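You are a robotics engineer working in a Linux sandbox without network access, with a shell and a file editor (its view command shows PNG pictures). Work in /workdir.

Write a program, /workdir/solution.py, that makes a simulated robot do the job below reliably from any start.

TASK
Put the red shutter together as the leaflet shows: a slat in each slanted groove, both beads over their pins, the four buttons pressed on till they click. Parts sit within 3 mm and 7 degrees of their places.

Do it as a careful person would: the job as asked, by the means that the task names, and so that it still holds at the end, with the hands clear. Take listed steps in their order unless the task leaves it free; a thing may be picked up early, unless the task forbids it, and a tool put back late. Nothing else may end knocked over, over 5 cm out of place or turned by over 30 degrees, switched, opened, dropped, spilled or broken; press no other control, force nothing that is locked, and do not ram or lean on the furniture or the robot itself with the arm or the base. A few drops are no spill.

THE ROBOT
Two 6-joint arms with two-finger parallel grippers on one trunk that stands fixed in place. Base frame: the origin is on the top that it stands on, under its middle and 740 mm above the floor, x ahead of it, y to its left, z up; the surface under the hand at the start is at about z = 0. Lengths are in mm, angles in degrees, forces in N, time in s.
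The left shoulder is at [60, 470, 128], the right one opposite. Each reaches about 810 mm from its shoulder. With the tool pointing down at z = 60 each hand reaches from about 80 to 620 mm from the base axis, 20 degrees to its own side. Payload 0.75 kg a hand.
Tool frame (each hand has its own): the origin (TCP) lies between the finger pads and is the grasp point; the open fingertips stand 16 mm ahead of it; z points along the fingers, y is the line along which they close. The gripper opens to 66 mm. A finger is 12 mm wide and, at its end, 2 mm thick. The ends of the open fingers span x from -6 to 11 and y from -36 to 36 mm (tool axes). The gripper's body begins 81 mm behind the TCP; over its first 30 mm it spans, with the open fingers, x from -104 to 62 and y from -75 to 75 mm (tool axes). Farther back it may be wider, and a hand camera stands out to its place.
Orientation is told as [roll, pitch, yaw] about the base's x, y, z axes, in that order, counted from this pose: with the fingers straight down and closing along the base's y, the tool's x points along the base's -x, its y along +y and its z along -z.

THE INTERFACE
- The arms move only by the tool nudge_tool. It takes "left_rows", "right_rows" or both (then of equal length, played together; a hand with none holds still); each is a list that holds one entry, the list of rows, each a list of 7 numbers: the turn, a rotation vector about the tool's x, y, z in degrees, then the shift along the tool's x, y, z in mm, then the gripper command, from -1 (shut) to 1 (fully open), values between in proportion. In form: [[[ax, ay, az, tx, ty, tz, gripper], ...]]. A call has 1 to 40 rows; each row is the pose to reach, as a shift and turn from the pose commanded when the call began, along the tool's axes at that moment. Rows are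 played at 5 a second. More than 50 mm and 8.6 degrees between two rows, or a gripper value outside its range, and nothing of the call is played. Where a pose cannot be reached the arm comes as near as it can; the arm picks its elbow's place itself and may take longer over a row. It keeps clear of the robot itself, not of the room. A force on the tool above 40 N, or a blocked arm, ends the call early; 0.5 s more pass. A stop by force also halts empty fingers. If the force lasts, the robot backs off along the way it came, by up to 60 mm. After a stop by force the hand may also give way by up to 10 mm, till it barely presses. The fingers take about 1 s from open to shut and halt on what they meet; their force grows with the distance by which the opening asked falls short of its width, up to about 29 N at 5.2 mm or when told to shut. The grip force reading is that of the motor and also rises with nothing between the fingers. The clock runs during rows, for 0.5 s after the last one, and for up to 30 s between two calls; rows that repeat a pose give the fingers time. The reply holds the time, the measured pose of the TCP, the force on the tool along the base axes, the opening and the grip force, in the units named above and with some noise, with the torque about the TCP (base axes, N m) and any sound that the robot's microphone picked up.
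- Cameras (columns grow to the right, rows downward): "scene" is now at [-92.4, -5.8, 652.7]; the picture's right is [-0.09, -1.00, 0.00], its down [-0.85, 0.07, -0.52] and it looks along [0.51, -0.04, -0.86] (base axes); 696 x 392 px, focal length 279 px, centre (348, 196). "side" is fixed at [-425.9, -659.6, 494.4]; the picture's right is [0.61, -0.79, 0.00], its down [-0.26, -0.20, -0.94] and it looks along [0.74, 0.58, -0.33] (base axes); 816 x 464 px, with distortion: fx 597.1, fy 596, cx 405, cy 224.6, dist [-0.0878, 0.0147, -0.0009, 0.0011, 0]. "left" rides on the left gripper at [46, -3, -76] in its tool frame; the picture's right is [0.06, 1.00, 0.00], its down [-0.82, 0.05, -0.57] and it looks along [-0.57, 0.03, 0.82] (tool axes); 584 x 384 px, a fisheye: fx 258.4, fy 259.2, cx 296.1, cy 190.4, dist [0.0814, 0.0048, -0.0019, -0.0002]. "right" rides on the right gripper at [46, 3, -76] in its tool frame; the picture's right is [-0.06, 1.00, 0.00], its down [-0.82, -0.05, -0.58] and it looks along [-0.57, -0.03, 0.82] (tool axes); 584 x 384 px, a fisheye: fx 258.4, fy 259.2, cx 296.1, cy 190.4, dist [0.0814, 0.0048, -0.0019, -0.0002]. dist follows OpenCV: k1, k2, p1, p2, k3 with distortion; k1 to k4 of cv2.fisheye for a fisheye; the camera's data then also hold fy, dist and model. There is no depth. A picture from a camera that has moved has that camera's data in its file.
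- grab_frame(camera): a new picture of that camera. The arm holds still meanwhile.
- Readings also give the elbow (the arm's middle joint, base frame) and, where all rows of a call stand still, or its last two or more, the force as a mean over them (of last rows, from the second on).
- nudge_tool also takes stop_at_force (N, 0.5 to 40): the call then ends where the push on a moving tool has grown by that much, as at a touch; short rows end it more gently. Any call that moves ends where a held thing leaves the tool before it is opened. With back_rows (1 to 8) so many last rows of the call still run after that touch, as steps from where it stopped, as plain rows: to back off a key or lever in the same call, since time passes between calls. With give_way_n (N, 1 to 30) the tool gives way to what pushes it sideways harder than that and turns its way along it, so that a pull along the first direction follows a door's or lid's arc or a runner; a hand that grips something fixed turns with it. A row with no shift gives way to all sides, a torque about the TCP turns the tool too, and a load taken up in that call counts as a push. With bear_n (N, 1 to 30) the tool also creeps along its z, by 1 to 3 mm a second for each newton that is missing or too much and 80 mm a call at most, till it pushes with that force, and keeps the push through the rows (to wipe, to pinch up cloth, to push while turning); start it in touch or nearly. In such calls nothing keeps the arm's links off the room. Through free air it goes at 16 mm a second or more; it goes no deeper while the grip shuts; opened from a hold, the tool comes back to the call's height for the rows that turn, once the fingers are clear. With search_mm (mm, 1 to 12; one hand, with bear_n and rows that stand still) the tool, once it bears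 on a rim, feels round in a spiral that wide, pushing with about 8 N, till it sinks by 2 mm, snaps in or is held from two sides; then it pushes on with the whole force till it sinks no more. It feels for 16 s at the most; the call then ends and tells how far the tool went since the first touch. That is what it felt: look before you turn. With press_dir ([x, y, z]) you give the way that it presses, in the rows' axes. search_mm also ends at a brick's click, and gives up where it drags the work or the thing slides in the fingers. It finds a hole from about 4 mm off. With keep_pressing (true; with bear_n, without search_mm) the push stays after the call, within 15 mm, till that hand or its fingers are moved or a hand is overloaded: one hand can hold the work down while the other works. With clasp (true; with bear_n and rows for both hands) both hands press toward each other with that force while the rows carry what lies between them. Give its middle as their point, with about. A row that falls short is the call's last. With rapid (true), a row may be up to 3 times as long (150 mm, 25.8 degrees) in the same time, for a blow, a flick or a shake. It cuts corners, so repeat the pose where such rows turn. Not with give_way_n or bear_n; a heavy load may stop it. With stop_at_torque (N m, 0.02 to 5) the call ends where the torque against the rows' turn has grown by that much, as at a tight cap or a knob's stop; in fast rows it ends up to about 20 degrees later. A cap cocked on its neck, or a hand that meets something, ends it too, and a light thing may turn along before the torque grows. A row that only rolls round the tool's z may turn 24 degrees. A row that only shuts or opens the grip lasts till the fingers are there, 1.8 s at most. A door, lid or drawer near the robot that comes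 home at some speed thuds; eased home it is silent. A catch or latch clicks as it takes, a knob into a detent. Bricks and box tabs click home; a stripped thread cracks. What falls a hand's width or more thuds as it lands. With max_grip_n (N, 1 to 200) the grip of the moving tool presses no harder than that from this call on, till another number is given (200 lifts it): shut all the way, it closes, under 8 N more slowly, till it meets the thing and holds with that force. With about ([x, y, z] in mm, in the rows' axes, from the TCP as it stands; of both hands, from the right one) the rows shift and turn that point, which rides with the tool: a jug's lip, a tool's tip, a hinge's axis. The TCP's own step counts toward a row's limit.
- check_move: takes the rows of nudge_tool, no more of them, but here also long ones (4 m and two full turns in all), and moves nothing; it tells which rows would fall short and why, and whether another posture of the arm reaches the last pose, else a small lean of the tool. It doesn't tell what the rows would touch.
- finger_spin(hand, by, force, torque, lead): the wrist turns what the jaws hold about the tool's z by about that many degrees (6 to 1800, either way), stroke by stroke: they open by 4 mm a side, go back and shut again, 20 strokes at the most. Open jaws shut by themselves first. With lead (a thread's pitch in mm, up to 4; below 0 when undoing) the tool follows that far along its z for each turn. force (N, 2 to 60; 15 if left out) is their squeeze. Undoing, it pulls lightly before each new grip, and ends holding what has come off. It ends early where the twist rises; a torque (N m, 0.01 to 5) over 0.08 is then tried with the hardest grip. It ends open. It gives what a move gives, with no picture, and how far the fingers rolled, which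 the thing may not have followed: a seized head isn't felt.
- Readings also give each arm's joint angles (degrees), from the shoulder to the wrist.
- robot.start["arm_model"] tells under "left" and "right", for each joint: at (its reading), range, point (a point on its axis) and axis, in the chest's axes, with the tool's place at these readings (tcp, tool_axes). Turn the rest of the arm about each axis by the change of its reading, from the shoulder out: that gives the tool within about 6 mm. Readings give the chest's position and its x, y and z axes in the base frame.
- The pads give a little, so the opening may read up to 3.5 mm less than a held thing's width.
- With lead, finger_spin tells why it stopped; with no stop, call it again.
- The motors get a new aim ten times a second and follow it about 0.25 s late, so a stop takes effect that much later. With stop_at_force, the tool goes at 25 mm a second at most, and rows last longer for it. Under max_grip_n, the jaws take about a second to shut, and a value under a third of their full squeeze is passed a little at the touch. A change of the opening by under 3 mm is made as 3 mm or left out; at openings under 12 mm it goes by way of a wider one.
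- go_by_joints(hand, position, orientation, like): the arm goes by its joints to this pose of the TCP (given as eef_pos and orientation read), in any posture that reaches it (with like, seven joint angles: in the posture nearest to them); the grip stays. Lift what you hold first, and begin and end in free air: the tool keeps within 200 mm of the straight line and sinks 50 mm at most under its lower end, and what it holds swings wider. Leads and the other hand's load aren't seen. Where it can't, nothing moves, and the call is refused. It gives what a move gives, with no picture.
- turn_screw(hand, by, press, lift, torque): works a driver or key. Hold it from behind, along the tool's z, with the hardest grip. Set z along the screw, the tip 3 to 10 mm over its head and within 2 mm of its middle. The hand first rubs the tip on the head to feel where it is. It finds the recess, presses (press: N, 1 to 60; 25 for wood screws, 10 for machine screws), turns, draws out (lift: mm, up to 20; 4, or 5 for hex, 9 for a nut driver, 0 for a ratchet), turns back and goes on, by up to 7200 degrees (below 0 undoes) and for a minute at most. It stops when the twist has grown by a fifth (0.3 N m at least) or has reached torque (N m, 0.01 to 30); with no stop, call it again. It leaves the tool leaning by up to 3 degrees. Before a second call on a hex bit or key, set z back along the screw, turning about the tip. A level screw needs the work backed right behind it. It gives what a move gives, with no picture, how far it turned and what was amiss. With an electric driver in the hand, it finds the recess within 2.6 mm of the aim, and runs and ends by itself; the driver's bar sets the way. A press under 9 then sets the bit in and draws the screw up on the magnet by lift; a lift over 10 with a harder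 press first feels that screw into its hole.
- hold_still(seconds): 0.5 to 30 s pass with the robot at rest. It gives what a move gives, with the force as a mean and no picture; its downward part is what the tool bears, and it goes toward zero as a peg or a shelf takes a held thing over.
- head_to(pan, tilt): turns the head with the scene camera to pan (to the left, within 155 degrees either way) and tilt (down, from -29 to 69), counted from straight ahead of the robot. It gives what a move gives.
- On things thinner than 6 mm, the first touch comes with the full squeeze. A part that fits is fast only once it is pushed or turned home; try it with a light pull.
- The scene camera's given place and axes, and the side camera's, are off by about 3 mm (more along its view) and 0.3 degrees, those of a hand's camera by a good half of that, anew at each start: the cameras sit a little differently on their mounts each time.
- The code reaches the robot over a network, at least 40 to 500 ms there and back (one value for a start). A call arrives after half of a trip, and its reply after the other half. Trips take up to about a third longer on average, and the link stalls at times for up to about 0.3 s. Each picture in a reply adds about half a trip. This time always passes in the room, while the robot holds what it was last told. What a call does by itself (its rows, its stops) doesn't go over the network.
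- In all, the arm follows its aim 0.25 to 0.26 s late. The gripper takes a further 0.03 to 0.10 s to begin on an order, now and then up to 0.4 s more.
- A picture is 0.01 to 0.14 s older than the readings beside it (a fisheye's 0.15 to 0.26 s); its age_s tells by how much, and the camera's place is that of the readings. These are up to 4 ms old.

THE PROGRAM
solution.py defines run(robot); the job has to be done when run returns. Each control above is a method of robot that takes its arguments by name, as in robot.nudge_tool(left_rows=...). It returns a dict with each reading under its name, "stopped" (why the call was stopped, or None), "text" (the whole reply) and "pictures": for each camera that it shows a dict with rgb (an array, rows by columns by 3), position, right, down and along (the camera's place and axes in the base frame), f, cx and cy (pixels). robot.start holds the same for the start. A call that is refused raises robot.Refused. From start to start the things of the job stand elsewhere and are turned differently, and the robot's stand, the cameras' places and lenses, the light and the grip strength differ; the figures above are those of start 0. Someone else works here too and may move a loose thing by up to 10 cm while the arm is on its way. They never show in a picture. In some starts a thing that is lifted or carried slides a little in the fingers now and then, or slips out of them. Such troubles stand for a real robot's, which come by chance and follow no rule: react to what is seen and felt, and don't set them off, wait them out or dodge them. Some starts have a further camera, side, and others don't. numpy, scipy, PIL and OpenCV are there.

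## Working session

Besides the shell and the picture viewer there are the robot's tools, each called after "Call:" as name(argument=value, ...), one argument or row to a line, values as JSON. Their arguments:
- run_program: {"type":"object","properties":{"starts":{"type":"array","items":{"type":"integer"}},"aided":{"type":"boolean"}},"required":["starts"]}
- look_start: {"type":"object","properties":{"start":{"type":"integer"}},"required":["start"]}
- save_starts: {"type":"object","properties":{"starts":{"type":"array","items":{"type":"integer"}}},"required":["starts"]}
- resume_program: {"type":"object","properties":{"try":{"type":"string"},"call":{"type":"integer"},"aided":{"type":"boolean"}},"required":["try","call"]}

Start 0 reads:
clock: 0.0
left_eef_pos: [288.0, 303.1, 332.9]
left_orientation: [0.3, 0.6, -0.1]
left_wrist_force: [0.7, -0.2, 0.2]
left_ft_torque: [0.01, -0.03, 0.03]
left_width: 65.9
left_grasp_force: 0.0
left_joint angles: [36.1, -10.9, 0.0, 81.6, 0.1, 110.0, 36.0]
left_elbow: [60.8, 469.0, 433.9]
right_eef_pos: [395.6, -470.6, 203.4]
right_orientation: [-0.2, 0.8, 0.0]
right_wrist_force: [0.3, -0.7, 0.3]
right_ft_torque: [0.02, 0.01, -0.02]
right_width: 65.9
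right_grasp_force: 0.1
right_joint angles: [0.0, -3.8, 0.0, 99.2, -0.2, 85.5, 0.0]
right_elbow: [100.0, -470.0, 430.9]
chest position: [-0.1, 0.0, 128.1]
chest axes: [[1.0, 0.0, 0.0], [0.0, 1.0, 0.0], [0.0, 0.0, 1.0]]
head pan, tilt: [-4.9, 59.0]
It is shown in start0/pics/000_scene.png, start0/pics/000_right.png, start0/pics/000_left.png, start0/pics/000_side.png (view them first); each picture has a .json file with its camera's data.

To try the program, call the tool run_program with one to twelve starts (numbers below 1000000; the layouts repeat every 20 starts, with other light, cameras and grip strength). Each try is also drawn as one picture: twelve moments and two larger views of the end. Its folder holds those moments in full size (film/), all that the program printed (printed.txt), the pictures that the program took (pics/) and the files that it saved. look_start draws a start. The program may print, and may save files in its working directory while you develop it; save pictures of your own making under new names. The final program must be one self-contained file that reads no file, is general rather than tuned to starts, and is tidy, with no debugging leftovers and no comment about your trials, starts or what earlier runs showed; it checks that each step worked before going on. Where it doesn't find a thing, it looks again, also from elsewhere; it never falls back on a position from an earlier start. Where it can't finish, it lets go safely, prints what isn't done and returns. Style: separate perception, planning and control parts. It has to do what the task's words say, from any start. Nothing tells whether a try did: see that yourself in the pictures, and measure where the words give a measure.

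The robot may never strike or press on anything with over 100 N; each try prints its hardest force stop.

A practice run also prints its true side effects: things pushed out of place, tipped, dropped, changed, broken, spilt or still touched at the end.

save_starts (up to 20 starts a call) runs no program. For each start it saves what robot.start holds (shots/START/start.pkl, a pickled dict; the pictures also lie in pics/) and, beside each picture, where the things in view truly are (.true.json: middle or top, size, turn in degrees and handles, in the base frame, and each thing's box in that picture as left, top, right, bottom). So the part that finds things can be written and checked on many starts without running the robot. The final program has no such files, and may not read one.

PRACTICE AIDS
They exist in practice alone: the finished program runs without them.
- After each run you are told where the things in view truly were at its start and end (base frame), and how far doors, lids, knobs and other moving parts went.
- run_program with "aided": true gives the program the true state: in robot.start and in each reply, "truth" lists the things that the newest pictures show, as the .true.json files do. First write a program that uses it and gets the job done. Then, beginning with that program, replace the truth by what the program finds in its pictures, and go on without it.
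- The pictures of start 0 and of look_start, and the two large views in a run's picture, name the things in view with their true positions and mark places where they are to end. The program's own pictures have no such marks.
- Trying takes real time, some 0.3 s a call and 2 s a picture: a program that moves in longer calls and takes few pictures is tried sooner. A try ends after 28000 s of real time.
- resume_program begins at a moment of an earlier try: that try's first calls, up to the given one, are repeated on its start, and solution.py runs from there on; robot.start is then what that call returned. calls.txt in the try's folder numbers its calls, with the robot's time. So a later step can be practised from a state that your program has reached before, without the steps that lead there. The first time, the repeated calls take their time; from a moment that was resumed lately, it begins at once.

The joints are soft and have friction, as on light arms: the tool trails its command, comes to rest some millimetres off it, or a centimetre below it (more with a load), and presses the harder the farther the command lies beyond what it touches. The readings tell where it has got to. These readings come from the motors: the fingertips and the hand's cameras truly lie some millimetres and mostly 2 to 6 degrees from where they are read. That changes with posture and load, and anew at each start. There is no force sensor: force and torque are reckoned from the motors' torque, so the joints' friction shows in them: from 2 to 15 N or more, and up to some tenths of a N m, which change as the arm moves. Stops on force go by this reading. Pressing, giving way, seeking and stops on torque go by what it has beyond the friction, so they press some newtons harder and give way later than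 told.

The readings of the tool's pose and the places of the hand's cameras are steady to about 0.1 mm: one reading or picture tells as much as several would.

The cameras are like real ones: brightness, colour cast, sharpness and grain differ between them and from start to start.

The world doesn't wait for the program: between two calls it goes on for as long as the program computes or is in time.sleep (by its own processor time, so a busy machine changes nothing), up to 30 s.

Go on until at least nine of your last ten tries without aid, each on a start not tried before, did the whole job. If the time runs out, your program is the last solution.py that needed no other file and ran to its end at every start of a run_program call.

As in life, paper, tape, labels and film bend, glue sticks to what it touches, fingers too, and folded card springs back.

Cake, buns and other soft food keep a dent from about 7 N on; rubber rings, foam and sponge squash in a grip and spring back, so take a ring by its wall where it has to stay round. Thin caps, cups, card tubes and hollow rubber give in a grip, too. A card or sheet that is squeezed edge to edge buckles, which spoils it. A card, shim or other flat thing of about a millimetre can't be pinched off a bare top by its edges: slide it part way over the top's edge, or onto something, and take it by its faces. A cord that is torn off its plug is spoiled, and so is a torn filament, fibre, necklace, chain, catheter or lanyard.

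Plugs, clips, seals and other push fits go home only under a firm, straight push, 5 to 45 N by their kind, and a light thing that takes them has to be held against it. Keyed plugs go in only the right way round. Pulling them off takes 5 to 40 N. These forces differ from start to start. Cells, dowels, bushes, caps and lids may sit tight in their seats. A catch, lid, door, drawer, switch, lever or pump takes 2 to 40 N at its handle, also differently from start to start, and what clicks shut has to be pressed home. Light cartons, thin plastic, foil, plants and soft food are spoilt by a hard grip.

```bash
cd /workdir; ls -laR . | head -50; cat start0/pics/*.json; nproc; free -g; python3 -c "import cv2, numpy, scipy; print(cv2.__version__, numpy.__version__, scipy.__version__)"; python3 --version
```

```text
.:
total 16
drwxr-xr-x  4 agent agent 4096 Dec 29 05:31 .
drwxr-xr-x 22 root  root  4096 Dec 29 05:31 ..
drwxr-xr-x  2 agent agent 4096 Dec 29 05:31 pics
drwxr-xr-x  3 agent agent 4096 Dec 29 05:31 start0

./pics:
total 8
drwxr-xr-x 2 agent agent 4096 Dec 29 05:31 .
drwxr-xr-x 4 agent agent 4096 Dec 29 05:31 ..

./start0:
total 12
drwxr-xr-x 3 agent agent 4096 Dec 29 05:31 .
drwxr-xr-x 4 agent agent 4096 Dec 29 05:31 ..
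drwxr-xr-x 2 agent agent 4096 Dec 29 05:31 pics

./start0/pics:
total 1616
drwxr-xr-x 2 agent agent   4096 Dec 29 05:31 .
drwxr-xr-x 3 agent agent   4096 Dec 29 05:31 ..
-rw-r--r-- 1 agent agent    271 Jan  1  1970 000_left.json
-rw-r--r-- 1 agent agent 353089 Jan  1  1970 000_left.png
-rw-r--r-- 1 agent agent    275 Jan  1  1970 000_right.json
-rw-r--r-- 1 agent agent 310624 Jan  1  1970 000_right.png
-rw-r--r-- 1 agent agent    193 Jan  1  1970 000_scene.json
-rw-r--r-- 1 agent agent 460327 Jan  1  1970 000_scene.png
-rw-r--r-- 1 agent agent    275 Jan  1  1970 000_side.json
-rw-r--r-- 1 agent agent 498870 Jan  1  1970 000_side.png
{"position": [243.0, 299.8, 409.2], "right": [-0.0588, 0.9982, 0.0065], "down": [0.8229, 0.0447, 0.5665], "along": [0.5651, 0.0387, -0.824], "f": 258.4, "cx": 296.1, "cy": 190.4, "fy": 259.2, "dist": [0.0814, 0.0048, -0.0019, -0.0002], "model": "fisheye", "age_s": 0.211}{"position": [350.5, -468.8, 280.8], "right": [0.0586, 0.9982, -0.0042], "down": [0.8246, -0.0461, 0.5638], "along": [0.5627, -0.0366, -0.8258], "f": 258.4, "cx": 296.1, "cy": 190.4, "fy": 259.2, "dist": [0.0814, 0.0048, -0.0019, -0.0002], "model": "fisheye", "age_s": 0.211}{"position": [-92.4, -5.8, 652.7], "right": [-0.0853, -0.9964, 0.0], "down": [-0.8538, 0.0731, -0.5154], "along": [0.5136, -0.044, -0.8569], "f": 278.6, "cx": 348.0, "cy": 196.0, "age_s": 0.03}{"position": [-425.9, -659.6, 494.4], "right": [0.6128, -0.7902, 0.0], "down": [-0.2635, -0.2043, -0.9428], "along": [0.745, 0.5777, -0.3335], "f": 597.1, "cx": 405.0, "cy": 224.6, "fy": 596.0, "dist": [-0.0878, 0.0147, -0.0009, 0.0011, 0], "model": "radial", "age_s": 0.116}2
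               total        used        free      shared  buff/cache   available
Mem:               3           0           3           0           0           3
Swap:              0           0           0
4.12.0 2.3.5 1.16.1
Python 3.13.15
```

View /workdir/start0/pics/000_scene.png

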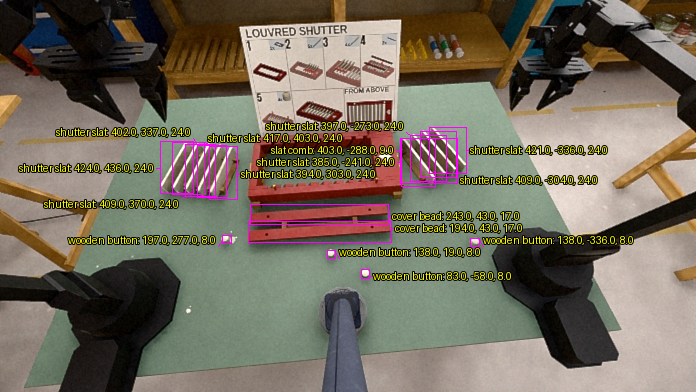

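View /workdir/start0/pics/000_right.png

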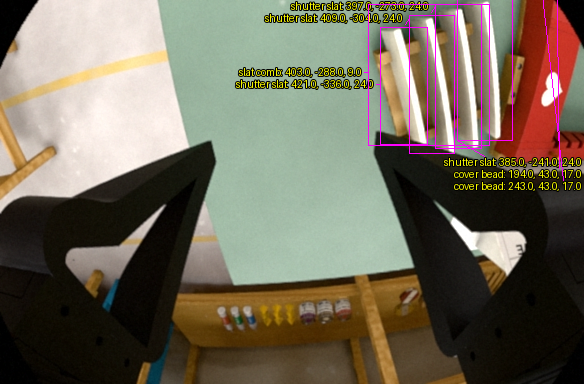

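View /workdir/start0/pics/000_left.png

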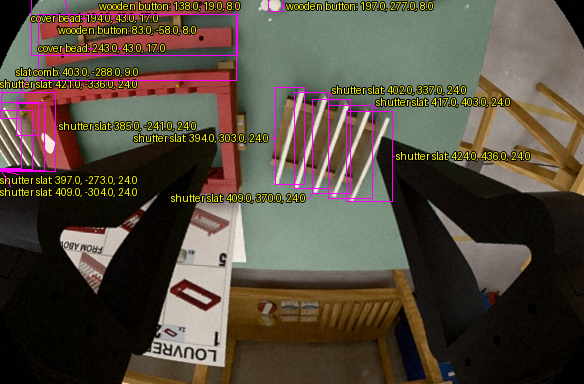

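View /workdir/start0/pics/000_side.png

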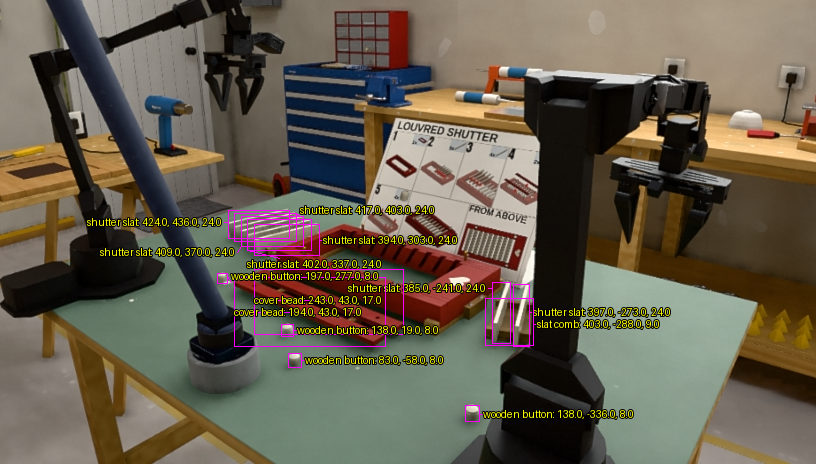

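Call:
save_starts(
  starts=[0,1,2,3,4,5,6,7,8,9,10,11,12,13,14,15,16,17,18,19],
)

```text
shots/0: start.pkl, pics/000_scene.true.json, pics/000_right.true.json, pics/000_left.true.json, pics/000_side.true.json
shots/1: start.pkl, pics/000_scene.true.json, pics/000_right.true.json, pics/000_left.true.json, pics/000_side.true.json
shots/2: start.pkl, pics/000_scene.true.json, pics/000_right.true.json, pics/000_left.true.json, pics/000_side.true.json
shots/3: start.pkl, pics/000_scene.true.json, pics/000_right.true.json, pics/000_left.true.json, pics/000_side.true.json
shots/4: start.pkl, pics/000_scene.true.json, pics/000_right.true.json, pics/000_left.true.json, pics/000_side.true.json
shots/5: start.pkl, pics/000_scene.true.json, pics/000_right.true.json, pics/000_left.true.json, pics/000_side.true.json
shots/6: start.pkl, pics/000_scene.true.json, pics/000_right.true.json, pics/000_left.true.json, pics/000_side.true.json
shots/7: start.pkl, pics/000_scene.true.json, pics/000_right.true.json, pics/000_left.true.json, pics/000_side.true.json
shots/8: start.pkl, pics/000_scene.true.json, pics/000_right.true.json, pics/000_left.true.json, pics/000_side.true.json
shots/9: start.pkl, pics/000_scene.true.json, pics/000_right.true.json, pics/000_left.true.json, pics/000_side.true.json
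shots/10: start.pkl, pics/000_scene.true.json, pics/000_right.true.json, pics/000_left.true.json, pics/000_side.true.json
shots/11: start.pkl, pics/000_scene.true.json, pics/000_right.true.json, pics/000_left.true.json, pics/000_side.true.json
shots/12: start.pkl, pics/000_scene.true.json, pics/000_right.true.json, pics/000_left.true.json, pics/000_side.true.json
shots/13: start.pkl, pics/000_scene.true.json, pics/000_right.true.json, pics/000_left.true.json, pics/000_side.true.json
shots/14: start.pkl, pics/000_scene.true.json, pics/000_right.true.json, pics/000_left.true.json, pics/000_side.true.json
shots/15: start.pkl, pics/000_scene.true.json, pics/000_right.true.json, pics/000_left.true.json, pics/000_side.true.json
shots/16: start.pkl, pics/000_scene.true.json, pics/000_right.true.json, pics/000_left.true.json, pics/000_side.true.json
shots/17: start.pkl, pics/000_scene.true.json, pics/000_right.true.json, pics/000_left.true.json, pics/000_side.true.json
shots/18: start.pkl, pics/000_scene.true.json, pics/000_right.true.json, pics/000_left.true.json, pics/000_side.true.json
shots/19: start.pkl, pics/000_scene.true.json, pics/000_right.true.json, pics/000_left.true.json, pics/000_side.true.json
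```

```bash
cd /workdir; ls -R shots/0; cat shots/0/pics/000_scene.true.json; echo; python3 -c "
import pickle
d=pickle.load(open('shots/0/start.pkl','rb'))
for k,v in d.items():
    if k=='pictures':
        for c,p in v.items(): print(c,{kk:(vv.shape if hasattr(vv,'shape') else vv) for kk,vv in p.items()})
    else: print(k,':',v)
"
```

```text
shots/0:
pics
start.pkl

shots/0/pics:
000_left.json
000_left.png
000_left.true.json
000_right.json
000_right.png
000_right.true.json
000_scene.json
000_scene.png
000_scene.true.json
000_side.json
000_side.png
000_side.true.json
{"time_s": 0.0, "things": [{"name": "shutter slat", "centre": [424.0, 436.0, 24.0], "size": [36.0, 158.0, 7.0], "yaw": -90.0, "tilt": 90, "foot_top_z": [6.0, 42.0], "box": [160, 141, 193, 193]}, {"name": "shutter slat", "centre": [417.0, 403.0, 24.0], "size": [36.0, 158.0, 7.0], "yaw": -90.0, "tilt": 90, "foot_top_z": [6.0, 42.0], "box": [172, 142, 204, 194]}, {"name": "shutter slat", "centre": [409.0, 370.0, 24.0], "size": [36.0, 158.0, 7.0], "yaw": -90.0, "tilt": 90, "foot_top_z": [6.0, 42.0], "box": [185, 144, 215, 196]}, {"name": "shutter slat", "centre": [402.0, 337.0, 24.0], "size": [36.0, 158.0, 7.0], "yaw": -90.0, "tilt": 90, "foot_top_z": [6.0, 42.0], "box": [197, 145, 226, 197]}, {"name": "shutter slat", "centre": [394.0, 303.0, 24.0], "size": [36.0, 158.0, 7.0], "yaw": -90.0, "tilt": 90, "foot_top_z": [6.0, 42.0], "box": [209, 146, 237, 199]}, {"name": "shutter slat", "centre": [385.0, -241.0, 24.0], "size": [36.0, 158.0, 7.0], "yaw": -90.0, "tilt": 90, "foot_top_z": [6.0, 42.0], "box": [401, 138, 435, 186]}, {"name": "shutter slat", "centre": [397.0, -273.0, 24.0], "size": [36.0, 158.0, 7.0], "yaw": -90.0, "tilt": 90, "foot_top_z": [6.0, 42.0], "box": [410, 135, 446, 181]}, {"name": "shutter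 slat", "centre": [409.0, -304.0, 24.0], "size": [36.0, 158.0, 7.0], "yaw": -90.0, "tilt": 90, "foot_top_z": [6.0, 42.0], "box": [420, 131, 456, 177]}, {"name": "shutter slat", "centre": [421.0, -336.0, 24.0], "size": [36.0, 158.0, 7.0], "yaw": -90.0, "tilt": 90, "foot_top_z": [6.0, 42.0], "box": [429, 127, 466, 173]}, {"name": "cover bead", "centre": [194.0, 43.0, 17.0], "size": [350.0, 27.0, 9.0], "yaw": -90.0, "tilt": 0, "foot_top_z": [12.0, 21.0], "box": [248, 221, 391, 242]}, {"name": "cover bead", "centre": [243.0, 43.0, 17.0], "size": [350.0, 27.0, 9.0], "yaw": -90.0, "tilt": 0, "foot_top_z": [12.0, 21.0], "box": [250, 204, 388, 224]}, {"name": "wooden button", "centre": [138.0, 19.0, 8.0], "size": [18.0, 18.0, 16.0], "yaw": -72.0, "tilt": 0, "foot_top_z": [0.0, 16.0], "box": [327, 250, 335, 258]}, {"name": "wooden button", "centre": [197.0, 277.0, 8.0], "size": [18.0, 18.0, 16.0], "yaw": 110.0, "tilt": 0, "foot_top_z": [0.0, 16.0], "box": [222, 235, 231, 243]}, {"name": "wooden button", "centre": [83.0, -58.0, 8.0], "size": [18.0, 18.0, 16.0], "yaw": -146.0, "tilt": 0, "foot_top_z": [0.0, 16.0], "box": [361, 269, 369, 278]}, {"name": "wooden button", "centre": [138.0, -336.0, 8.0], "size": [18.0, 18.0, 16.0], "yaw": -172.0, "tilt": 0, "foot_top_z": [0.0, 16.0], "box": [470, 238, 479, 246]}, {"name": "slat comb", "centre": [403.0, -288.0, 9.0], "size": [136.0, 120.0, 18.0], "yaw": -69.0, "tilt": 0, "foot_top_z": [0.0, 18.0], "box": [400, 138, 457, 183]}]}
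stopped : None
text : clock: 0.0
left_eef_pos: [288.0, 303.1, 332.9]
left_orientation: [0.3, 0.6, -0.1]
left_wrist_force: [0.7, -0.2, 0.2]
left_ft_torque: [0.01, -0.03, 0.03]
left_width: 65.9
left_grasp_force: 0.0
left_joint angles: [36.1, -10.9, 0.0, 81.6, 0.1, 110.0, 36.0]
left_elbow: [60.8, 469.0, 433.9]
right_eef_pos: [395.6, -470.6, 203.4]
right_orientation: [-0.2, 0.8, 0.0]
right_wrist_force: [0.3, -0.7, 0.3]
right_ft_torque: [0.02, 0.01, -0.02]
right_width: 65.9
right_grasp_force: 0.1
right_joint angles: [0.0, -3.8, 0.0, 99.2, -0.2, 85.5, 0.0]
right_elbow: [100.0, -470.0, 430.9]
chest position: [-0.1, 0.0, 128.1]
chest axes: [[1.0, 0.0, 0.0], [0.0, 1.0, 0.0], [0.0, 0.0, 1.0]]
head pan, tilt: [-4.9, 59.0]
clock : 0.0
left_eef_pos : [288.0, 303.1, 332.9]
left_orientation : [0.3, 0.6, -0.1]
left_wrist_force : [0.7, -0.2, 0.2]
left_ft_torque : [0.01, -0.03, 0.03]
left_width : 65.9
left_grasp_force : 0.0
left_joint angles : [36.1, -10.9, 0.0, 81.6, 0.1, 110.0, 36.0]
left_elbow : [60.8, 469.0, 433.9]
right_eef_pos : [395.6, -470.6, 203.4]
right_orientation : [-0.2, 0.8, 0.0]
right_wrist_force : [0.3, -0.7, 0.3]
right_ft_torque : [0.02, 0.01, -0.02]
right_width : 65.9
right_grasp_force : 0.1
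right_joint angles : [0.0, -3.8, 0.0, 99.2, -0.2, 85.5, 0.0]
right_elbow : [100.0, -470.0, 430.9]
chest position : [-0.1, 0.0, 128.1]
chest axes : [[1.0, 0.0, 0.0], [0.0, 1.0, 0.0], [0.0, 0.0, 1.0]]
head pan, tilt : [-4.9, 59.0]
scene {'position': (3,), 'right': (3,), 'down': (3,), 'along': (3,), 'f': 278.6, 'cx': 348.0, 'cy': 196.0, 'age_s': 0.03, 'rgb': (392, 696, 3)}
right {'position': (3,), 'right': (3,), 'down': (3,), 'along': (3,), 'f': 258.4, 'cx': 296.1, 'cy': 190.4, 'fy': 259.2, 'dist': (4,), 'model': 'fisheye', 'age_s': 0.211, 'rgb': (384, 584, 3)}
left {'position': (3,), 'right': (3,), 'down': (3,), 'along': (3,), 'f': 258.4, 'cx': 296.1, 'cy': 190.4, 'fy': 259.2, 'dist': (4,), 'model': 'fisheye', 'age_s': 0.211, 'rgb': (384, 584, 3)}
side {'position': (3,), 'right': (3,), 'down': (3,), 'along': (3,), 'f': 597.1, 'cx': 405.0, 'cy': 224.6, 'fy': 596.0, 'dist': (5,), 'model': 'radial', 'age_s': 0.116, 'rgb': (464, 816, 3)}
arm_model : {'left': {'at': [36.14, -10.88, 0.0, 81.64, 0.14, 109.98, 36.02], 'range': [[-175.0, 175.0], [-104.0, 70.0], [0.0, 0.0], [2.0, 178.0], [-175.0, 175.0], [-105.0, 126.0], [-175.0, 175.0]], 'point': [[60.0, 470.0, -48.0], [60.0, 470.0, 0.0], [60.0, 470.0, 0.0], [61.5, 468.9, 305.9], [214.0, 357.6, 371.8], [290.2, 301.9, 404.8], [289.0, 302.5, 300.0]], 'axis': [[0.0, 0.0, -1.0], [0.5897, 0.8076, 0.0], [0.0, 0.0, 0.0], [0.5897, 0.8076, 0.0], [-0.7625, 0.5568, -0.3296], [0.5903, 0.8072, -0.0023], [0.0117, -0.0057, 0.9999]], 'slides': [False, False, False, False, False, False, False], 'tcp': [288.0, 303.0, 205.0], 'tool_axes': [[-0.9999, 0.0019, 0.0109], [0.002, 1.0, 0.0057], [-0.0109, 0.0057, -0.9999]]}, 'right': {'at': [0.03, -3.78, 0.0, 99.16, -0.18, 85.46, -0.02], 'range': [[-175.0, 175.0], [-104.0, 70.0], [0.0, 0.0], [2.0, 178.0], [-175.0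, 175.0], [-105.0, 126.0], [-175.0, 175.0]], 'point': [[60.0, -470.0, -48.0], [60.0, -470.0, 0.0], [60.0, -470.0, 0.0], [99.6, -470.0, 303.3], [298.7, -469.9, 284.6], [398.3, -469.8, 275.2], [396.8, -470.1, 170.5]], 'axis': [[0.0, 0.0, 1.0], [-0.0006, 1.0, 0.0], [0.0, 0.0, 0.0], [-0.0006, 1.0, 0.0], [0.9956, 0.0006, -0.0937], [-0.0009, 1.0, -0.0032], [-0.0145, -0.0032, -0.9999]], 'slides': [False, False, False, False, False, False, False], 'tcp': [395.5, -470.5, 75.5], 'tool_axes': [[-0.9999, -0.0004, 0.0137], [-0.0005, 1.0, -0.0032], [-0.0137, -0.0032, -0.9999]]}}
```

```bash
cd /workdir; python3 -c "
import json,glob,pickle
for s in range(20):
    th={}
    for f in glob.glob(f'shots/{s}/pics/*.true.json'):
        for t in json.load(open(f))['things']:
            th[(t['name'],tuple(t['centre']))]=t
    d=pickle.load(open(f'shots/{s}/start.pkl','rb'))
    print('==',s,list(d['pictures']),d['left_eef_pos'],d['right_eef_pos'],d['head pan, tilt'],d['pictures']['scene']['position'],d['pictures']['scene']['f'], d['chest position'])
    for k in sorted(th):
        t=th[k]; print('  ',t['name'],t['centre'],t['size'],t['yaw'],t['tilt'],t['foot_top_z'],{kk:v for kk,v in t.items() if kk not in ('name','centre','size','yaw','tilt','foot_top_z','box')})
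" | head -230
```

```text
== 0 ['scene', 'right', 'left', 'side'] [288.0, 303.1, 332.9] [395.6, -470.6, 203.4] [-4.9, 59.0] [-92.4  -5.8 652.7] 278.6 [-0.1, 0.0, 128.1]
   cover bead [194.0, 43.0, 17.0] [350.0, 27.0, 9.0] -90.0 0 [12.0, 21.0] {}
   cover bead [243.0, 43.0, 17.0] [350.0, 27.0, 9.0] -90.0 0 [12.0, 21.0] {}
   shutter slat [385.0, -241.0, 24.0] [36.0, 158.0, 7.0] -90.0 90 [6.0, 42.0] {}
   shutter slat [394.0, 303.0, 24.0] [36.0, 158.0, 7.0] -90.0 90 [6.0, 42.0] {}
   shutter slat [397.0, -273.0, 24.0] [36.0, 158.0, 7.0] -90.0 90 [6.0, 42.0] {}
   shutter slat [402.0, 337.0, 24.0] [36.0, 158.0, 7.0] -90.0 90 [6.0, 42.0] {}
   shutter slat [409.0, -304.0, 24.0] [36.0, 158.0, 7.0] -90.0 90 [6.0, 42.0] {}
   shutter slat [409.0, 370.0, 24.0] [36.0, 158.0, 7.0] -90.0 90 [6.0, 42.0] {}
   shutter slat [417.0, 403.0, 24.0] [36.0, 158.0, 7.0] -90.0 90 [6.0, 42.0] {}
   shutter slat [421.0, -336.0, 24.0] [36.0, 158.0, 7.0] -90.0 90 [6.0, 42.0] {}
   shutter slat [424.0, 436.0, 24.0] [36.0, 158.0, 7.0] -90.0 90 [6.0, 42.0] {}
   slat comb [403.0, -288.0, 9.0] [136.0, 120.0, 18.0] -69.0 0 [0.0, 18.0] {}
   wooden button [83.0, -58.0, 8.0] [18.0, 18.0, 16.0] -146.0 0 [0.0, 16.0] {}
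   wooden button [138.0, -336.0, 8.0] [18.0, 18.0, 16.0] -172.0 0 [0.0, 16.0] {}
   wooden button [138.0, 19.0, 8.0] [18.0, 18.0, 16.0] -72.0 0 [0.0, 16.0] {}
   wooden button [197.0, 277.0, 8.0] [18.0, 18.0, 16.0] 110.0 0 [0.0, 16.0] {}
== 1 ['scene', 'right', 'left', 'side'] [333.9, 112.9, 233.3] [324.9, -137.2, 255.5] [-12.6, 61.8] [-97.1 -14.1 649.4] 321.9 [0.0, 0.0, 127.9]
   cover bead [204.0, -100.0, 17.0] [350.0, 27.0, 9.0] -92.0 0 [12.0, 21.0] {}
   cover bead [253.0, -101.0, 17.0] [350.0, 27.0, 9.0] -92.0 0 [12.0, 21.0] {}
   red shutter frame [390.0, -80.0, 40.0] [400.0, 200.0, 61.0] -90.0 0 [9.0, 70.0] {}
   shutter slat [324.0, -450.0, 24.0] [36.0, 158.0, 7.0] -90.0 90 [6.0, 42.0] {}
   shutter slat [327.0, -416.0, 24.0] [36.0, 158.0, 7.0] -90.0 90 [6.0, 42.0] {}
   shutter slat [330.0, -382.0, 24.0] [36.0, 158.0, 7.0] -90.0 90 [6.0, 42.0] {}
   shutter slat [334.0, -348.0, 24.0] [36.0, 158.0, 7.0] -90.0 90 [6.0, 42.0] {}
   shutter slat [350.0, 309.0, 24.0] [36.0, 158.0, 7.0] -90.0 90 [6.0, 42.0] {}
   shutter slat [361.0, 277.0, 24.0] [36.0, 158.0, 7.0] -90.0 90 [6.0, 42.0] {}
   shutter slat [372.0, 245.0, 24.0] [36.0, 158.0, 7.0] -90.0 90 [6.0, 42.0] {}
   shutter slat [383.0, 213.0, 24.0] [36.0, 158.0, 7.0] -90.0 90 [6.0, 42.0] {}
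   shutter slat [395.0, 181.0, 24.0] [36.0, 158.0, 7.0] -90.0 90 [6.0, 42.0] {}
   wooden button [71.0, -303.0, 8.0] [18.0, 18.0, 16.0] 179.0 0 [0.0, 16.0] {}
   wooden button [98.0, -47.0, 8.0] [18.0, 18.0, 16.0] -123.0 0 [0.0, 16.0] {}
   wooden button [188.0, 369.0, 8.0] [18.0, 18.0, 16.0] 33.0 0 [0.0, 16.0] {}
   wooden button [191.0, -504.0, 8.0] [18.0, 18.0, 16.0] -10.0 0 [0.0, 16.0] {}
== 2 ['scene', 'right', 'left', 'side'] [326.3, 261.8, 288.3] [287.2, -26.8, 232.4] [7.4, 65.9] [-100.9    7.7  645.1] 265.7 [0.2, -0.1, 127.9]
   cover bead [121.0, -34.0, 17.0] [350.0, 27.0, 9.0] -81.0 0 [12.0, 21.0] {}
   cover bead [169.0, -26.0, 17.0] [350.0, 27.0, 9.0] -81.0 0 [12.0, 21.0] {}
   red shutter frame [340.0, -30.0, 40.0] [400.0, 200.0, 61.0] -90.0 0 [9.0, 70.0] {}
   shutter slat [240.0, -283.0, 24.0] [36.0, 158.0, 7.0] -90.0 90 [6.0, 42.0] {}
   shutter slat [243.0, -317.0, 24.0] [36.0, 158.0, 7.0] -90.0 90 [6.0, 42.0] {}
   shutter slat [246.0, -351.0, 24.0] [36.0, 158.0, 7.0] -90.0 90 [6.0, 42.0] {}
   shutter slat [248.0, -385.0, 24.0] [36.0, 158.0, 7.0] -90.0 90 [6.0, 42.0] {}
   shutter slat [322.0, 238.0, 24.0] [36.0, 158.0, 7.0] -90.0 90 [6.0, 42.0] {}
   shutter slat [326.0, 272.0, 24.0] [36.0, 158.0, 7.0] -90.0 90 [6.0, 42.0] {}
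   shutter slat [330.0, 305.0, 24.0] [36.0, 158.0, 7.0] -90.0 90 [6.0, 42.0] {}
   shutter slat [335.0, 339.0, 24.0] [36.0, 158.0, 7.0] -90.0 90 [6.0, 42.0] {}
   shutter slat [339.0, 373.0, 24.0] [36.0, 158.0, 7.0] -90.0 90 [6.0, 42.0] {}
   wooden button [17.0, -168.0, 8.0] [18.0, 18.0, 16.0] 37.0 0 [0.0, 16.0] {}
   wooden button [123.0, 290.0, 8.0] [18.0, 18.0, 16.0] -115.0 0 [0.0, 16.0] {}
   wooden button [213.0, -436.0, 8.0] [18.0, 18.0, 16.0] 131.0 0 [0.0, 16.0] {}
   wooden button [349.0, 457.0, 8.0] [18.0, 18.0, 16.0] -69.0 0 [0.0, 16.0] {}
== 3 ['scene', 'right', 'left', 'side'] [323.5, 140.5, 233.9] [327.6, -131.6, 256.8] [-5.5, 60.0] [-93.6  -6.4 651.6] 285.9 [0.1, -0.0, 128.0]
   cover bead [179.0, -95.0, 17.0] [350.0, 27.0, 9.0] -92.0 0 [12.0, 21.0] {}
   cover bead [227.0, -98.0, 17.0] [350.0, 27.0, 9.0] -92.0 0 [12.0, 21.0] {}
   red shutter frame [390.0, -80.0, 40.0] [400.0, 200.0, 61.0] -90.0 0 [9.0, 70.0] {}
   shutter slat [333.0, -453.0, 24.0] [36.0, 158.0, 7.0] -90.0 90 [6.0, 42.0] {}
   shutter slat [348.0, -423.0, 24.0] [36.0, 158.0, 7.0] -90.0 90 [6.0, 42.0] {}
   shutter slat [363.0, 350.0, 24.0] [36.0, 158.0, 7.0] -90.0 90 [6.0, 42.0] {}
   shutter slat [364.0, -393.0, 24.0] [36.0, 158.0, 7.0] -90.0 90 [6.0, 42.0] {}
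   shutter slat [373.0, 318.0, 24.0] [36.0, 158.0, 7.0] -90.0 90 [6.0, 42.0] {}
   shutter slat [379.0, -362.0, 24.0] [36.0, 158.0, 7.0] -90.0 90 [6.0, 42.0] {}
   shutter slat [383.0, 285.0, 24.0] [36.0, 158.0, 7.0] -90.0 90 [6.0, 42.0] {}
   shutter slat [393.0, 253.0, 24.0] [36.0, 158.0, 7.0] -90.0 90 [6.0, 42.0] {}
   shutter slat [402.0, 220.0, 24.0] [36.0, 158.0, 7.0] -90.0 90 [6.0, 42.0] {}
   wooden button [115.0, -169.0, 8.0] [18.0, 18.0, 16.0] -137.0 0 [0.0, 16.0] {}
   wooden button [121.0, 32.0, 8.0] [18.0, 18.0, 16.0] 6.0 0 [0.0, 16.0] {}
   wooden button [183.0, -450.0, 8.0] [18.0, 18.0, 16.0] 130.0 0 [0.0, 16.0] {}
   wooden button [185.0, 156.0, 8.0] [18.0, 18.0, 16.0] 116.0 0 [0.0, 16.0] {}
== 4 ['scene', 'right', 'left', 'side'] [313.8, 161.4, 234.0] [305.0, -177.0, 233.9] [-13.4, 56.8] [-91.7 -16.2 655.4] 306.2 [0.1, -0.2, 128.0]
   cover bead [198.0, -80.0, 17.0] [350.0, 27.0, 9.0] -90.0 0 [12.0, 21.0] {}
   cover bead [248.0, -80.0, 17.0] [350.0, 27.0, 9.0] -90.0 0 [12.0, 21.0] {}
   red shutter frame [390.0, -80.0, 40.0] [400.0, 200.0, 61.0] -90.0 0 [9.0, 70.0] {}
   shutter slat [432.0, 194.0, 24.0] [36.0, 158.0, 7.0] 0.0 90 [6.0, 42.0] {}
   shutter slat [438.0, 227.0, 24.0] [36.0, 158.0, 7.0] 0.0 90 [6.0, 42.0] {}
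   shutter slat [444.0, 260.0, 24.0] [36.0, 158.0, 7.0] 0.0 90 [6.0, 42.0] {}
   shutter slat [446.0, -451.0, 24.0] [36.0, 158.0, 7.0] -90.0 90 [6.0, 42.0] {}
   shutter slat [446.0, -417.0, 24.0] [36.0, 158.0, 7.0] -90.0 90 [6.0, 42.0] {}
   shutter slat [446.0, -383.0, 24.0] [36.0, 158.0, 7.0] -90.0 90 [6.0, 42.0] {}
   shutter slat [446.0, -349.0, 24.0] [36.0, 158.0, 7.0] -90.0 90 [6.0, 42.0] {}
   shutter slat [451.0, 294.0, 24.0] [36.0, 158.0, 7.0] 0.0 90 [6.0, 42.0] {}
   shutter slat [457.0, 327.0, 24.0] [36.0, 158.0, 7.0] 0.0 90 [6.0, 42.0] {}
   wooden button [115.0, 49.0, 8.0] [18.0, 18.0, 16.0] -111.0 0 [0.0, 16.0] {}
   wooden button [159.0, -32.0, 8.0] [18.0, 18.0, 16.0] -88.0 0 [0.0, 16.0] {}
   wooden button [249.0, -345.0, 8.0] [18.0, 18.0, 16.0] 58.0 0 [0.0, 16.0] {}
   wooden button [317.0, -383.0, 8.0] [18.0, 18.0, 16.0] 171.0 0 [0.0, 16.0] {}
== 5 ['scene', 'right', 'left', 'side'] [405.3, 281.6, 234.3] [342.2, -87.8, 253.9] [-1.7, 68.8] [-104.1   -1.6  642.1] 239.5 [-0.3, -0.0, 127.9]
   cover bead [91.0, -102.0, 17.0] [350.0, 27.0, 9.0] -89.0 0 [12.0, 21.0] {}
   cover bead [140.0, -101.0, 17.0] [350.0, 27.0, 9.0] -89.0 0 [12.0, 21.0] {}
   red shutter frame [290.0, -80.0, 40.0] [400.0, 200.0, 61.0] -90.0 0 [9.0, 70.0] {}
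   shutter slat [236.0, 193.0, 24.0] [36.0, 158.0, 7.0] -90.0 90 [6.0, 42.0] {}
   shutter slat [244.0, 226.0, 24.0] [36.0, 158.0, 7.0] -90.0 90 [6.0, 42.0] {}
   shutter slat [253.0, 259.0, 24.0] [36.0, 158.0, 7.0] -90.0 90 [6.0, 42.0] {}
   shutter slat [261.0, 291.0, 24.0] [36.0, 158.0, 7.0] -90.0 90 [6.0, 42.0] {}
   shutter slat [270.0, -382.0, 24.0] [36.0, 158.0, 7.0] -90.0 90 [6.0, 42.0] {}
   shutter slat [270.0, 324.0, 24.0] [36.0, 158.0, 7.0] -90.0 90 [6.0, 42.0] {}
   shutter slat [279.0, -415.0, 24.0] [36.0, 158.0, 7.0] -90.0 90 [6.0, 42.0] {}
   shutter slat [288.0, -448.0, 24.0] [36.0, 158.0, 7.0] -90.0 90 [6.0, 42.0] {}
   shutter slat [297.0, -481.0, 24.0] [36.0, 158.0, 7.0] -90.0 90 [6.0, 42.0] {}
   wooden button [-38.0, -97.0, 8.0] [18.0, 18.0, 16.0] -52.0 0 [0.0, 16.0] {}
   wooden button [117.0, -369.0, 8.0] [18.0, 18.0, 16.0] -14.0 0 [0.0, 16.0] {}
   wooden button [117.0, 274.0, 8.0] [18.0, 18.0, 16.0] -34.0 0 [0.0, 16.0] {}
   wooden button [248.0, -316.0, 8.0] [18.0, 18.0, 16.0] 166.0 0 [0.0, 16.0] {}
== 6 ['scene', 'right', 'left', 'side'] [316.2, 273.4, 290.3] [345.9, -70.2, 232.2] [-1.5, 52.6] [-85.5  -1.9 660.7] 323.7 [-0.0, -0.0, 128.1]
   cover bead [189.0, -63.0, 17.0] [350.0, 27.0, 9.0] -89.0 0 [12.0, 21.0] {}
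   cover bead [238.0, -62.0, 17.0] [350.0, 27.0, 9.0] -89.0 0 [12.0, 21.0] {}
   red shutter frame [390.0, -80.0, 40.0] [400.0, 200.0, 61.0] -90.0 0 [9.0, 70.0] {}
   shutter slat [315.0, 221.0, 24.0] [36.0, 158.0, 7.0] 0.0 90 [6.0, 42.0] {}
   shutter slat [322.0, 255.0, 24.0] [36.0, 158.0, 7.0] 0.0 90 [6.0, 42.0] {}
   shutter slat [328.0, 288.0, 24.0] [36.0, 158.0, 7.0] 0.0 90 [6.0, 42.0] {}
   shutter slat [335.0, 321.0, 24.0] [36.0, 158.0, 7.0] 0.0 90 [6.0, 42.0] {}
   shutter slat [342.0, 355.0, 24.0] [36.0, 158.0, 7.0] 0.0 90 [6.0, 42.0] {}
   shutter slat [371.0, -325.0, 24.0] [36.0, 158.0, 7.0] -90.0 90 [6.0, 42.0] {}
   shutter slat [376.0, -359.0, 24.0] [36.0, 158.0, 7.0] -90.0 90 [6.0, 42.0] {}
   shutter slat [381.0, -393.0, 24.0] [36.0, 158.0, 7.0] -90.0 90 [6.0, 42.0] {}
   shutter slat [386.0, -426.0, 24.0] [36.0, 158.0, 7.0] -90.0 90 [6.0, 42.0] {}
   wooden button [144.0, 372.0, 8.0] [18.0, 18.0, 16.0] -165.0 0 [0.0, 16.0] {}
   wooden button [145.0, 77.0, 8.0] [18.0, 18.0, 16.0] 165.0 0 [0.0, 16.0] {}
   wooden button [149.0, -349.0, 8.0] [18.0, 18.0, 16.0] 36.0 0 [0.0, 16.0] {}
   wooden button [270.0, -386.0, 8.0] [18.0, 18.0, 16.0] -1.0 0 [0.0, 16.0] {}
== 7 ['scene', 'right', 'left', 'side'] [344.8, 285.2, 272.3] [395.3, -469.3, 203.3] [-1.1, 68.5] [-103.9   -1.1  642.4] 237.2 [-0.1, 0.0, 128.2]
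   cover bead [151.0, 5.0, 17.0] [350.0, 27.0, 9.0] -93.0 0 [12.0, 21.0] {}
   cover bead [200.0, 2.0, 17.0] [350.0, 27.0, 9.0] -93.0 0 [12.0, 21.0] {}
   shutter slat [356.0, 276.0, 24.0] [36.0, 158.0, 7.0] -90.0 90 [6.0, 42.0] {}
   shutter slat [363.0, 309.0, 24.0] [36.0, 158.0, 7.0] -90.0 90 [6.0, 42.0] {}
   shutter slat [365.0, -430.0, 24.0] [36.0, 158.0, 7.0] 0.0 90 [6.0, 42.0] {}
   shutter slat [369.0, 342.0, 24.0] [36.0, 158.0, 7.0] -90.0 90 [6.0, 42.0] {}
   shutter slat [376.0, 376.0, 24.0] [36.0, 158.0, 7.0] -90.0 90 [6.0, 42.0] {}
   shutter slat [380.0, -399.0, 24.0] [36.0, 158.0, 7.0] 0.0 90 [6.0, 42.0] {}
   shutter slat [382.0, 409.0, 24.0] [36.0, 158.0, 7.0] -90.0 90 [6.0, 42.0] {}
   shutter slat [395.0, -369.0, 24.0] [36.0, 158.0, 7.0] 0.0 90 [6.0, 42.0] {}
   shutter slat [410.0, -338.0, 24.0] [36.0, 158.0, 7.0] 0.0 90 [6.0, 42.0] {}
   slat comb [387.0, -384.0, 9.0] [136.0, 120.0, 18.0] -116.0 0 [0.0, 18.0] {}
   wooden button [61.0, -284.0, 8.0] [18.0, 18.0, 16.0] -151.0 0 [0.0, 16.0] {}
   wooden button [71.0, 45.0, 8.0] [18.0, 18.0, 16.0] 9.0 0 [0.0, 16.0] {}
   wooden button [190.0, 406.0, 8.0] [18.0, 18.0, 16.0] 55.0 0 [0.0, 16.0] {}
   wooden button [212.0, -283.0, 8.0] [18.0, 18.0, 16.0] -90.0 0 [0.0, 16.0] {}
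== 8 ['scene', 'right', 'left', 'side'] [299.0, 292.5, 308.5] [285.8, -43.0, 277.0] [11.1, 64.0] [-99.3  11.9 647. ] 245.2 [-0.0, 0.1, 128.1]
   cover bead [202.0, -100.0, 17.0] [350.0, 27.0, 9.0] -88.0 0 [12.0, 21.0] {}
   cover bead [251.0, -98.0, 17.0] [350.0, 27.0, 9.0] -88.0 0 [12.0, 21.0] {}
   red shutter frame [390.0, 20.0, 40.0] [400.0, 200.0, 61.0] -90.0 0 [9.0, 70.0] {}
   shutter slat [315.0, 330.0, 24.0] [36.0, 158.0, 7.0] 0.0 90 [6.0, 42.0] {}
   shutter slat [327.0, 362.0, 24.0] [36.0, 158.0, 7.0] 0.0 90 [6.0, 42.0] {}
   shutter slat [340.0, 393.0, 24.0] [36.0, 158.0, 7.0] 0.0 90 [6.0, 42.0] {}
   shutter slat [352.0, 425.0, 24.0] [36.0, 158.0, 7.0] 0.0 90 [6.0, 42.0] {}
   shutter slat [365.0, 456.0, 24.0] [36.0, 158.0, 7.0] 0.0 90 [6.0, 42.0] {}
   shutter slat [428.0, -268.0, 24.0] [36.0, 158.0, 7.0] -90.0 90 [6.0, 42.0] {}
   shutter slat [439.0, -300.0, 24.0] [36.0, 158.0, 7.0] -90.0 90 [6.0, 42.0] {}
   shutter slat [450.0, -332.0, 24.0] [36.0, 158.0, 7.0] -90.0 90 [6.0, 42.0] {}
   shutter slat [461.0, -364.0, 24.0] [36.0, 158.0, 7.0] -90.0 90 [6.0, 42.0] {}
   wooden button [130.0, 303.0, 8.0] [18.0, 18.0, 16.0] 20.0 0 [0.0, 16.0] {}
   wooden button [153.0, -317.0, 8.0] [18.0, 18.0, 16.0] -65.0 0 [0.0, 16.0] {}
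   wooden button [257.0, 178.0, 8.0] [18.0, 18.0, 16.0] -23.0 0 [0.0, 16.0] {}
   wooden button [267.0, 252.0, 8.0] [18.0, 18.0, 16.0] 12.0 0 [0.0, 16.0] {}
== 9 ['scene', 'right', 'left', 'side'] [302.5, 183.1, 277.2] [344.4, -78.1, 232.8] [1.5, 61.7] [-95.4   1.6 649.6] 321.7 [-0.2, -0.0, 128.1]
   cover bead [156.0, -66.0, 17.0] [350.0, 27.0, 9.0] -91.0 0 [12.0, 21.0] {}
   cover bead [205.0, -67.0, 17.0] [350.0, 27.0, 9.0] -91.0 0 [12.0, 21.0] {}
   red shutter frame [340.0, -30.0, 40.0] [400.0, 200.0, 61.0] -90.0 0 [9.0, 70.0] {}
   shutter slat [372.0, 379.0, 24.0] [36.0, 158.0, 7.0] 0.0 90 [6.0, 42.0] {}
   shutter slat [375.0, 345.0, 24.0] [36.0, 158.0, 7.0] 0.0 90 [6.0, 42.0] {}
   shutter slat [379.0, 311.0, 24.0] [36.0, 158.0, 7.0] 0.0 90 [6.0, 42.0] {}
   shutter slat [382.0, 278.0, 24.0] [36.0, 158.0, 7.0] 0.0 90 [6.0, 42.0] {}
   shutter slat [385.0, 244.0, 24.0] [36.0, 158.0, 7.0] 0.0 90 [6.0, 42.0] {}
   shutter slat [425.0, -316.0, 24.0] [36.0, 158.0, 7.0] 0.0 90 [6.0, 42.0] {}
   shutter slat [441.0, -346.0, 24.0] [36.0, 158.0, 7.0] 0.0 90 [6.0, 42.0] {}
   shutter slat [457.0, -375.0, 24.0] [36.0, 158.0, 7.0] 0.0 90 [6.0, 42.0] {}
   shutter slat [474.0, -405.0, 24.0] [36.0, 158.0, 7.0] 0.0 90 [6.0, 42.0] {}
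   wooden button [73.0, -91.0, 8.0] [18.0, 18.0, 16.0] -157.0 0 [0.0, 16.0] {}
   wooden button [83.0, 126.0, 8.0] [18.0, 18.0, 16.0] 13.0 0 [0.0, 16.0] {}
   wooden button [221.0, 281.0, 8.0] [18.0, 18.0, 16.0] 124.0 0 [0.0, 16.0] {}
   wooden button [248.0, -359.0, 8.0] [18.0, 18.0, 16.0] 60.0 0 [0.0, 16.0] {}
== 10 ['scene', 'right', 'left', 'side'] [344.6, 235.8, 234.2] [350.6, -38.2, 232.1] [-1.0, 62.9] [-96.7  -1.1 648.2] 320.6 [-0.1, -0.2, 128.0]
   cover bead [139.0, -5.0, 17.0] [350.0, 27.0, 9.0] -94.0 0 [12.0, 21.0] {}
   cover bead [188.0, -8.0, 17.0] [350.0, 27.0, 9.0] -94.0 0 [12.0, 21.0] {}
   red shutter frame [340.0, -30.0, 40.0] [400.0, 200.0, 61.0] -90.0 0 [9.0, 70.0] {}
   shutter slat [391.0, 371.0, 24.0] [36.0, 158.0, 7.0] -90.0 90 [6.0, 42.0] {}
   shutter slat [395.0, 337.0, 24.0] [36.0, 158.0, 7.0] -90.0 90 [6.0, 42.0] {}
   shutter slat [400.0, 303.0, 24.0] [36.0, 158.0, 7.0] -90.0 90 [6.0, 42.0] {}
   shutter slat [404.0, 269.0, 24.0] [36.0, 158.0, 7.0] -90.0 90 [6.0, 42.0] {}
   shutter slat [408.0, 236.0, 24.0] [36.0, 158.0, 7.0] -90.0 90 [6.0, 42.0] {}
   shutter slat [410.0, -424.0, 24.0] [36.0, 158.0, 7.0] -90.0 90 [6.0, 42.0] {}
   shutter slat [413.0, -390.0, 24.0] [36.0, 158.0, 7.0] -90.0 90 [6.0, 42.0] {}
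   shutter slat [416.0, -356.0, 24.0] [36.0, 158.0, 7.0] -90.0 90 [6.0, 42.0] {}
   shutter slat [419.0, -322.0, 24.0] [36.0, 158.0, 7.0] -90.0 90 [6.0, 42.0] {}
   wooden button [75.0, -266.0, 8.0] [18.0, 18.0, 16.0] -74.0 0 [0.0, 16.0] {}
   wooden button [77.0, -140.0, 8.0] [18.0, 18.0, 16.0] -92.0 0 [0.0, 16.0] {}
   wooden button [138.0, 288.0, 8.0] [18.0, 18.0, 16.0] 146.0 0 [0.0, 16.0] {}
   wooden button [199.0, 289.0, 8.0] [18.0, 18.0, 16.0] 19.0 0 [0.0, 16.0] {}
== 11 ['scene', 'right', 'left', 'side'] [320.3, 148.6, 270.1] [271.0, -99.7, 282.3] [-8.4, 57.3] [-91.1 -10.2 654.7] 263.6 [0.1, -0.2, 127.9]
   cover bead [203.0, -96.0, 17.0] [350.0, 27.0, 9.0] -90.0 0 [12.0, 21.0] {}
   cover bead [252.0, -96.0, 17.0] [350.0, 27.0, 9.0] -90.0 0 [12.0, 21.0] {}
   red shutter frame [390.0, -80.0, 40.0] [400.0, 200.0, 61.0] -90.0 0 [9.0, 70.0] {}
   shutter slat [390.0, -430.0, 24.0] [36.0, 158.0, 7.0] -90.0 90 [6.0, 42.0] {}
   shutter slat [396.0, -397.0, 24.0] [36.0, 158.0, 7.0] -90.0 90 [6.0, 42.0] {}
   shutter slat [401.0, -363.0, 24.0] [36.0, 158.0, 7.0] -90.0 90 [6.0, 42.0] {}
   shutter slat [406.0, -329.0, 24.0] [36.0, 158.0, 7.0] -90.0 90 [6.0, 42.0] {}
   shutter slat [412.0, 331.0, 24.0] [36.0, 158.0, 7.0] -90.0 90 [6.0, 42.0] {}
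   shutter slat [424.0, 299.0, 24.0] [36.0, 158.0, 7.0] -90.0 90 [6.0, 42.0] {}
   shutter slat [435.0, 267.0, 24.0] [36.0, 158.0, 7.0] -90.0 90 [6.0, 42.0] {}
   shutter slat [447.0, 235.0, 24.0] [36.0, 158.0, 7.0] -90.0 90 [6.0, 42.0] {}
   shutter slat [458.0, 203.0, 24.0] [36.0, 158.0, 7.0] -90.0 90 [6.0, 42.0] {}
   wooden button [189.0, 166.0, 8.0] [18.0, 18.0, 16.0] -131.0 0 [0.0, 16.0] {}
   wooden button [209.0, 228.0, 8.0] [18.0, 18.0, 16.0] 176.0 0 [0.0, 16.0] {}
   wooden button [267.0, -520.0, 8.0] [18.0, 18.0, 16.0] -67.0 0 [0.0, 16.0] {}
   wooden button [267.0, -415.0, 8.0] [18.0, 18.0, 16.0] -179.0 0 [0.0, 16.0] {}
== 12 ['scene', 'right', 'left', 'side'] [286.5, 206.8, 314.0] [283.4, -53.5, 261.7] [-3.1, 58.9] [-92.2  -3.7 652.9] 269.4 [0.2, 0.2, 128.0]
   cover bead [205.0, -125.0, 17.0] [350.0, 27.0, 9.0] -92.0 0 [12.0, 21.0] {}
   cover bead [254.0, -127.0, 17.0] [350.0, 27.0, 9.0] -92.0 0 [12.0, 21.0] {}
   red shutter frame [390.0, -80.0, 40.0] [400.0, 200.0, 61.0] -90.0 0 [9.0, 70.0] {}
   shutter slat [283.0, 305.0, 24.0] [36.0, 158.0, 7.0] -106.0 90 [6.0, 42.0] {}
   shutter slat [288.0, 271.0, 24.0] [36.0, 158.0, 7.0] -90.0 90 [6.0, 42.0] {}
   shutter slat [292.0, 238.0, 24.0] [36.0, 158.0, 7.0] -106.0 90 [6.0, 42.0] {}
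   shutter slat [297.0, 204.0, 24.0] [36.0, 158.0, 7.0] -90.0 90 [6.0, 42.0] {}
   shutter slat [301.0, 170.0, 24.0] [36.0, 158.0, 7.0] -90.0 90 [6.0, 42.0] {}
   shutter slat [353.0, -362.0, 24.0] [36.0, 158.0, 7.0] -63.0 90 [6.0, 42.0] {}
   shutter slat [374.0, -389.0, 24.0] [36.0, 158.0, 7.0] -63.0 90 [6.0, 42.0] {}
   shutter slat [395.0, -415.0, 24.0] [36.0, 158.0, 7.0] -63.0 90 [6.0, 42.0] {}
   shutter slat [416.0, -442.0, 24.0] [36.0, 158.0, 7.0] -63.0 90 [6.0, 42.0] {}
   wooden button [119.0, -261.0, 8.0] [18.0, 18.0, 16.0] -2.0 0 [0.0, 16.0] {}
   wooden button [192.0, -338.0, 8.0] [18.0, 18.0, 16.0] -102.0 0 [0.0, 16.0] {}
   wooden button [263.0, 403.0, 8.0] [18.0, 18.0, 16.0] 146.0 0 [0.0, 16.0] {}
   wooden button [461.0, 287.0, 8.0] [18.0, 18.0, 16.0] -34.0 0 [0.0, 16.0] {}
== 13 ['scene', 'right', 'left', 'side'] [349.8, 290.7, 284.8] [348.4, -58.9, 232.5] [-9.3, 52.0] [-85.9 -12.2 661.4] 243.6 [-0.1, 0.0, 128.1]
   cover bead [187.0, -88.0, 17.0] [350.0, 27.0, 9.0] -97.0 0 [12.0, 21.0] {}
   cover bead [236.0, -94.0, 17.0] [350.0, 27.0, 9.0] -97.0 0 [12.0, 21.0] {}
   red shutter frame [390.0, -30.0, 40.0] [400.0, 200.0, 61.0] -90.0 0 [9.0, 70.0] {}
   shutter slat [308.0, 220.0, 24.0] [36.0, 158.0, 7.0] -90.0 90 [6.0, 42.0] {}
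   shutter slat [310.0, 254.0, 24.0] [36.0, 158.0, 7.0] -90.0 90 [6.0, 42.0] {}
   shutter slat [312.0, 288.0, 24.0] [36.0, 158.0, 7.0] -90.0 90 [6.0, 42.0] {}
   shutter slat [314.0, 322.0, 24.0] [36.0, 158.0, 7.0] -90.0 90 [6.0, 42.0] {}
   shutter slat [316.0, 356.0, 24.0] [36.0, 158.0, 7.0] -90.0 90 [6.0, 42.0] {}Exception ignored on flushing sys.stdout:
BrokenPipeError: [Errno 32] Broken pipe
```

```bash
cd /workdir; mkdir -p v; python3 -c "
import cv2,numpy as np
ims=[cv2.imread(f'shots/{s}/pics/000_scene.png') for s in range(20)]
print([i.shape for i in ims])
for k in range(4):
    sub=ims[k*6:(k+1)*6]
    while len(sub)<6: sub.append(np.zeros_like(ims[0]))
    cv2.imwrite(f'v/m{k}.png',np.vstack([np.hstack(sub[i:i+2]) for i in (0,2,4)]))
i=ims[0][10:290,150:500]
cv2.imwrite('v/z.png',cv2.resize(i,None,fx=4,fy=4,interpolation=cv2.INTER_CUBIC))
"
```

```text
[(392, 696, 3), (392, 696, 3), (392, 696, 3), (392, 696, 3), (392, 696, 3), (392, 696, 3), (392, 696, 3), (392, 696, 3), (392, 696, 3), (392, 696, 3), (392, 696, 3), (392, 696, 3), (392, 696, 3), (392, 696, 3), (392, 696, 3), (392, 696, 3), (392, 696, 3), (392, 696, 3), (392, 696, 3), (392, 696, 3)]
```

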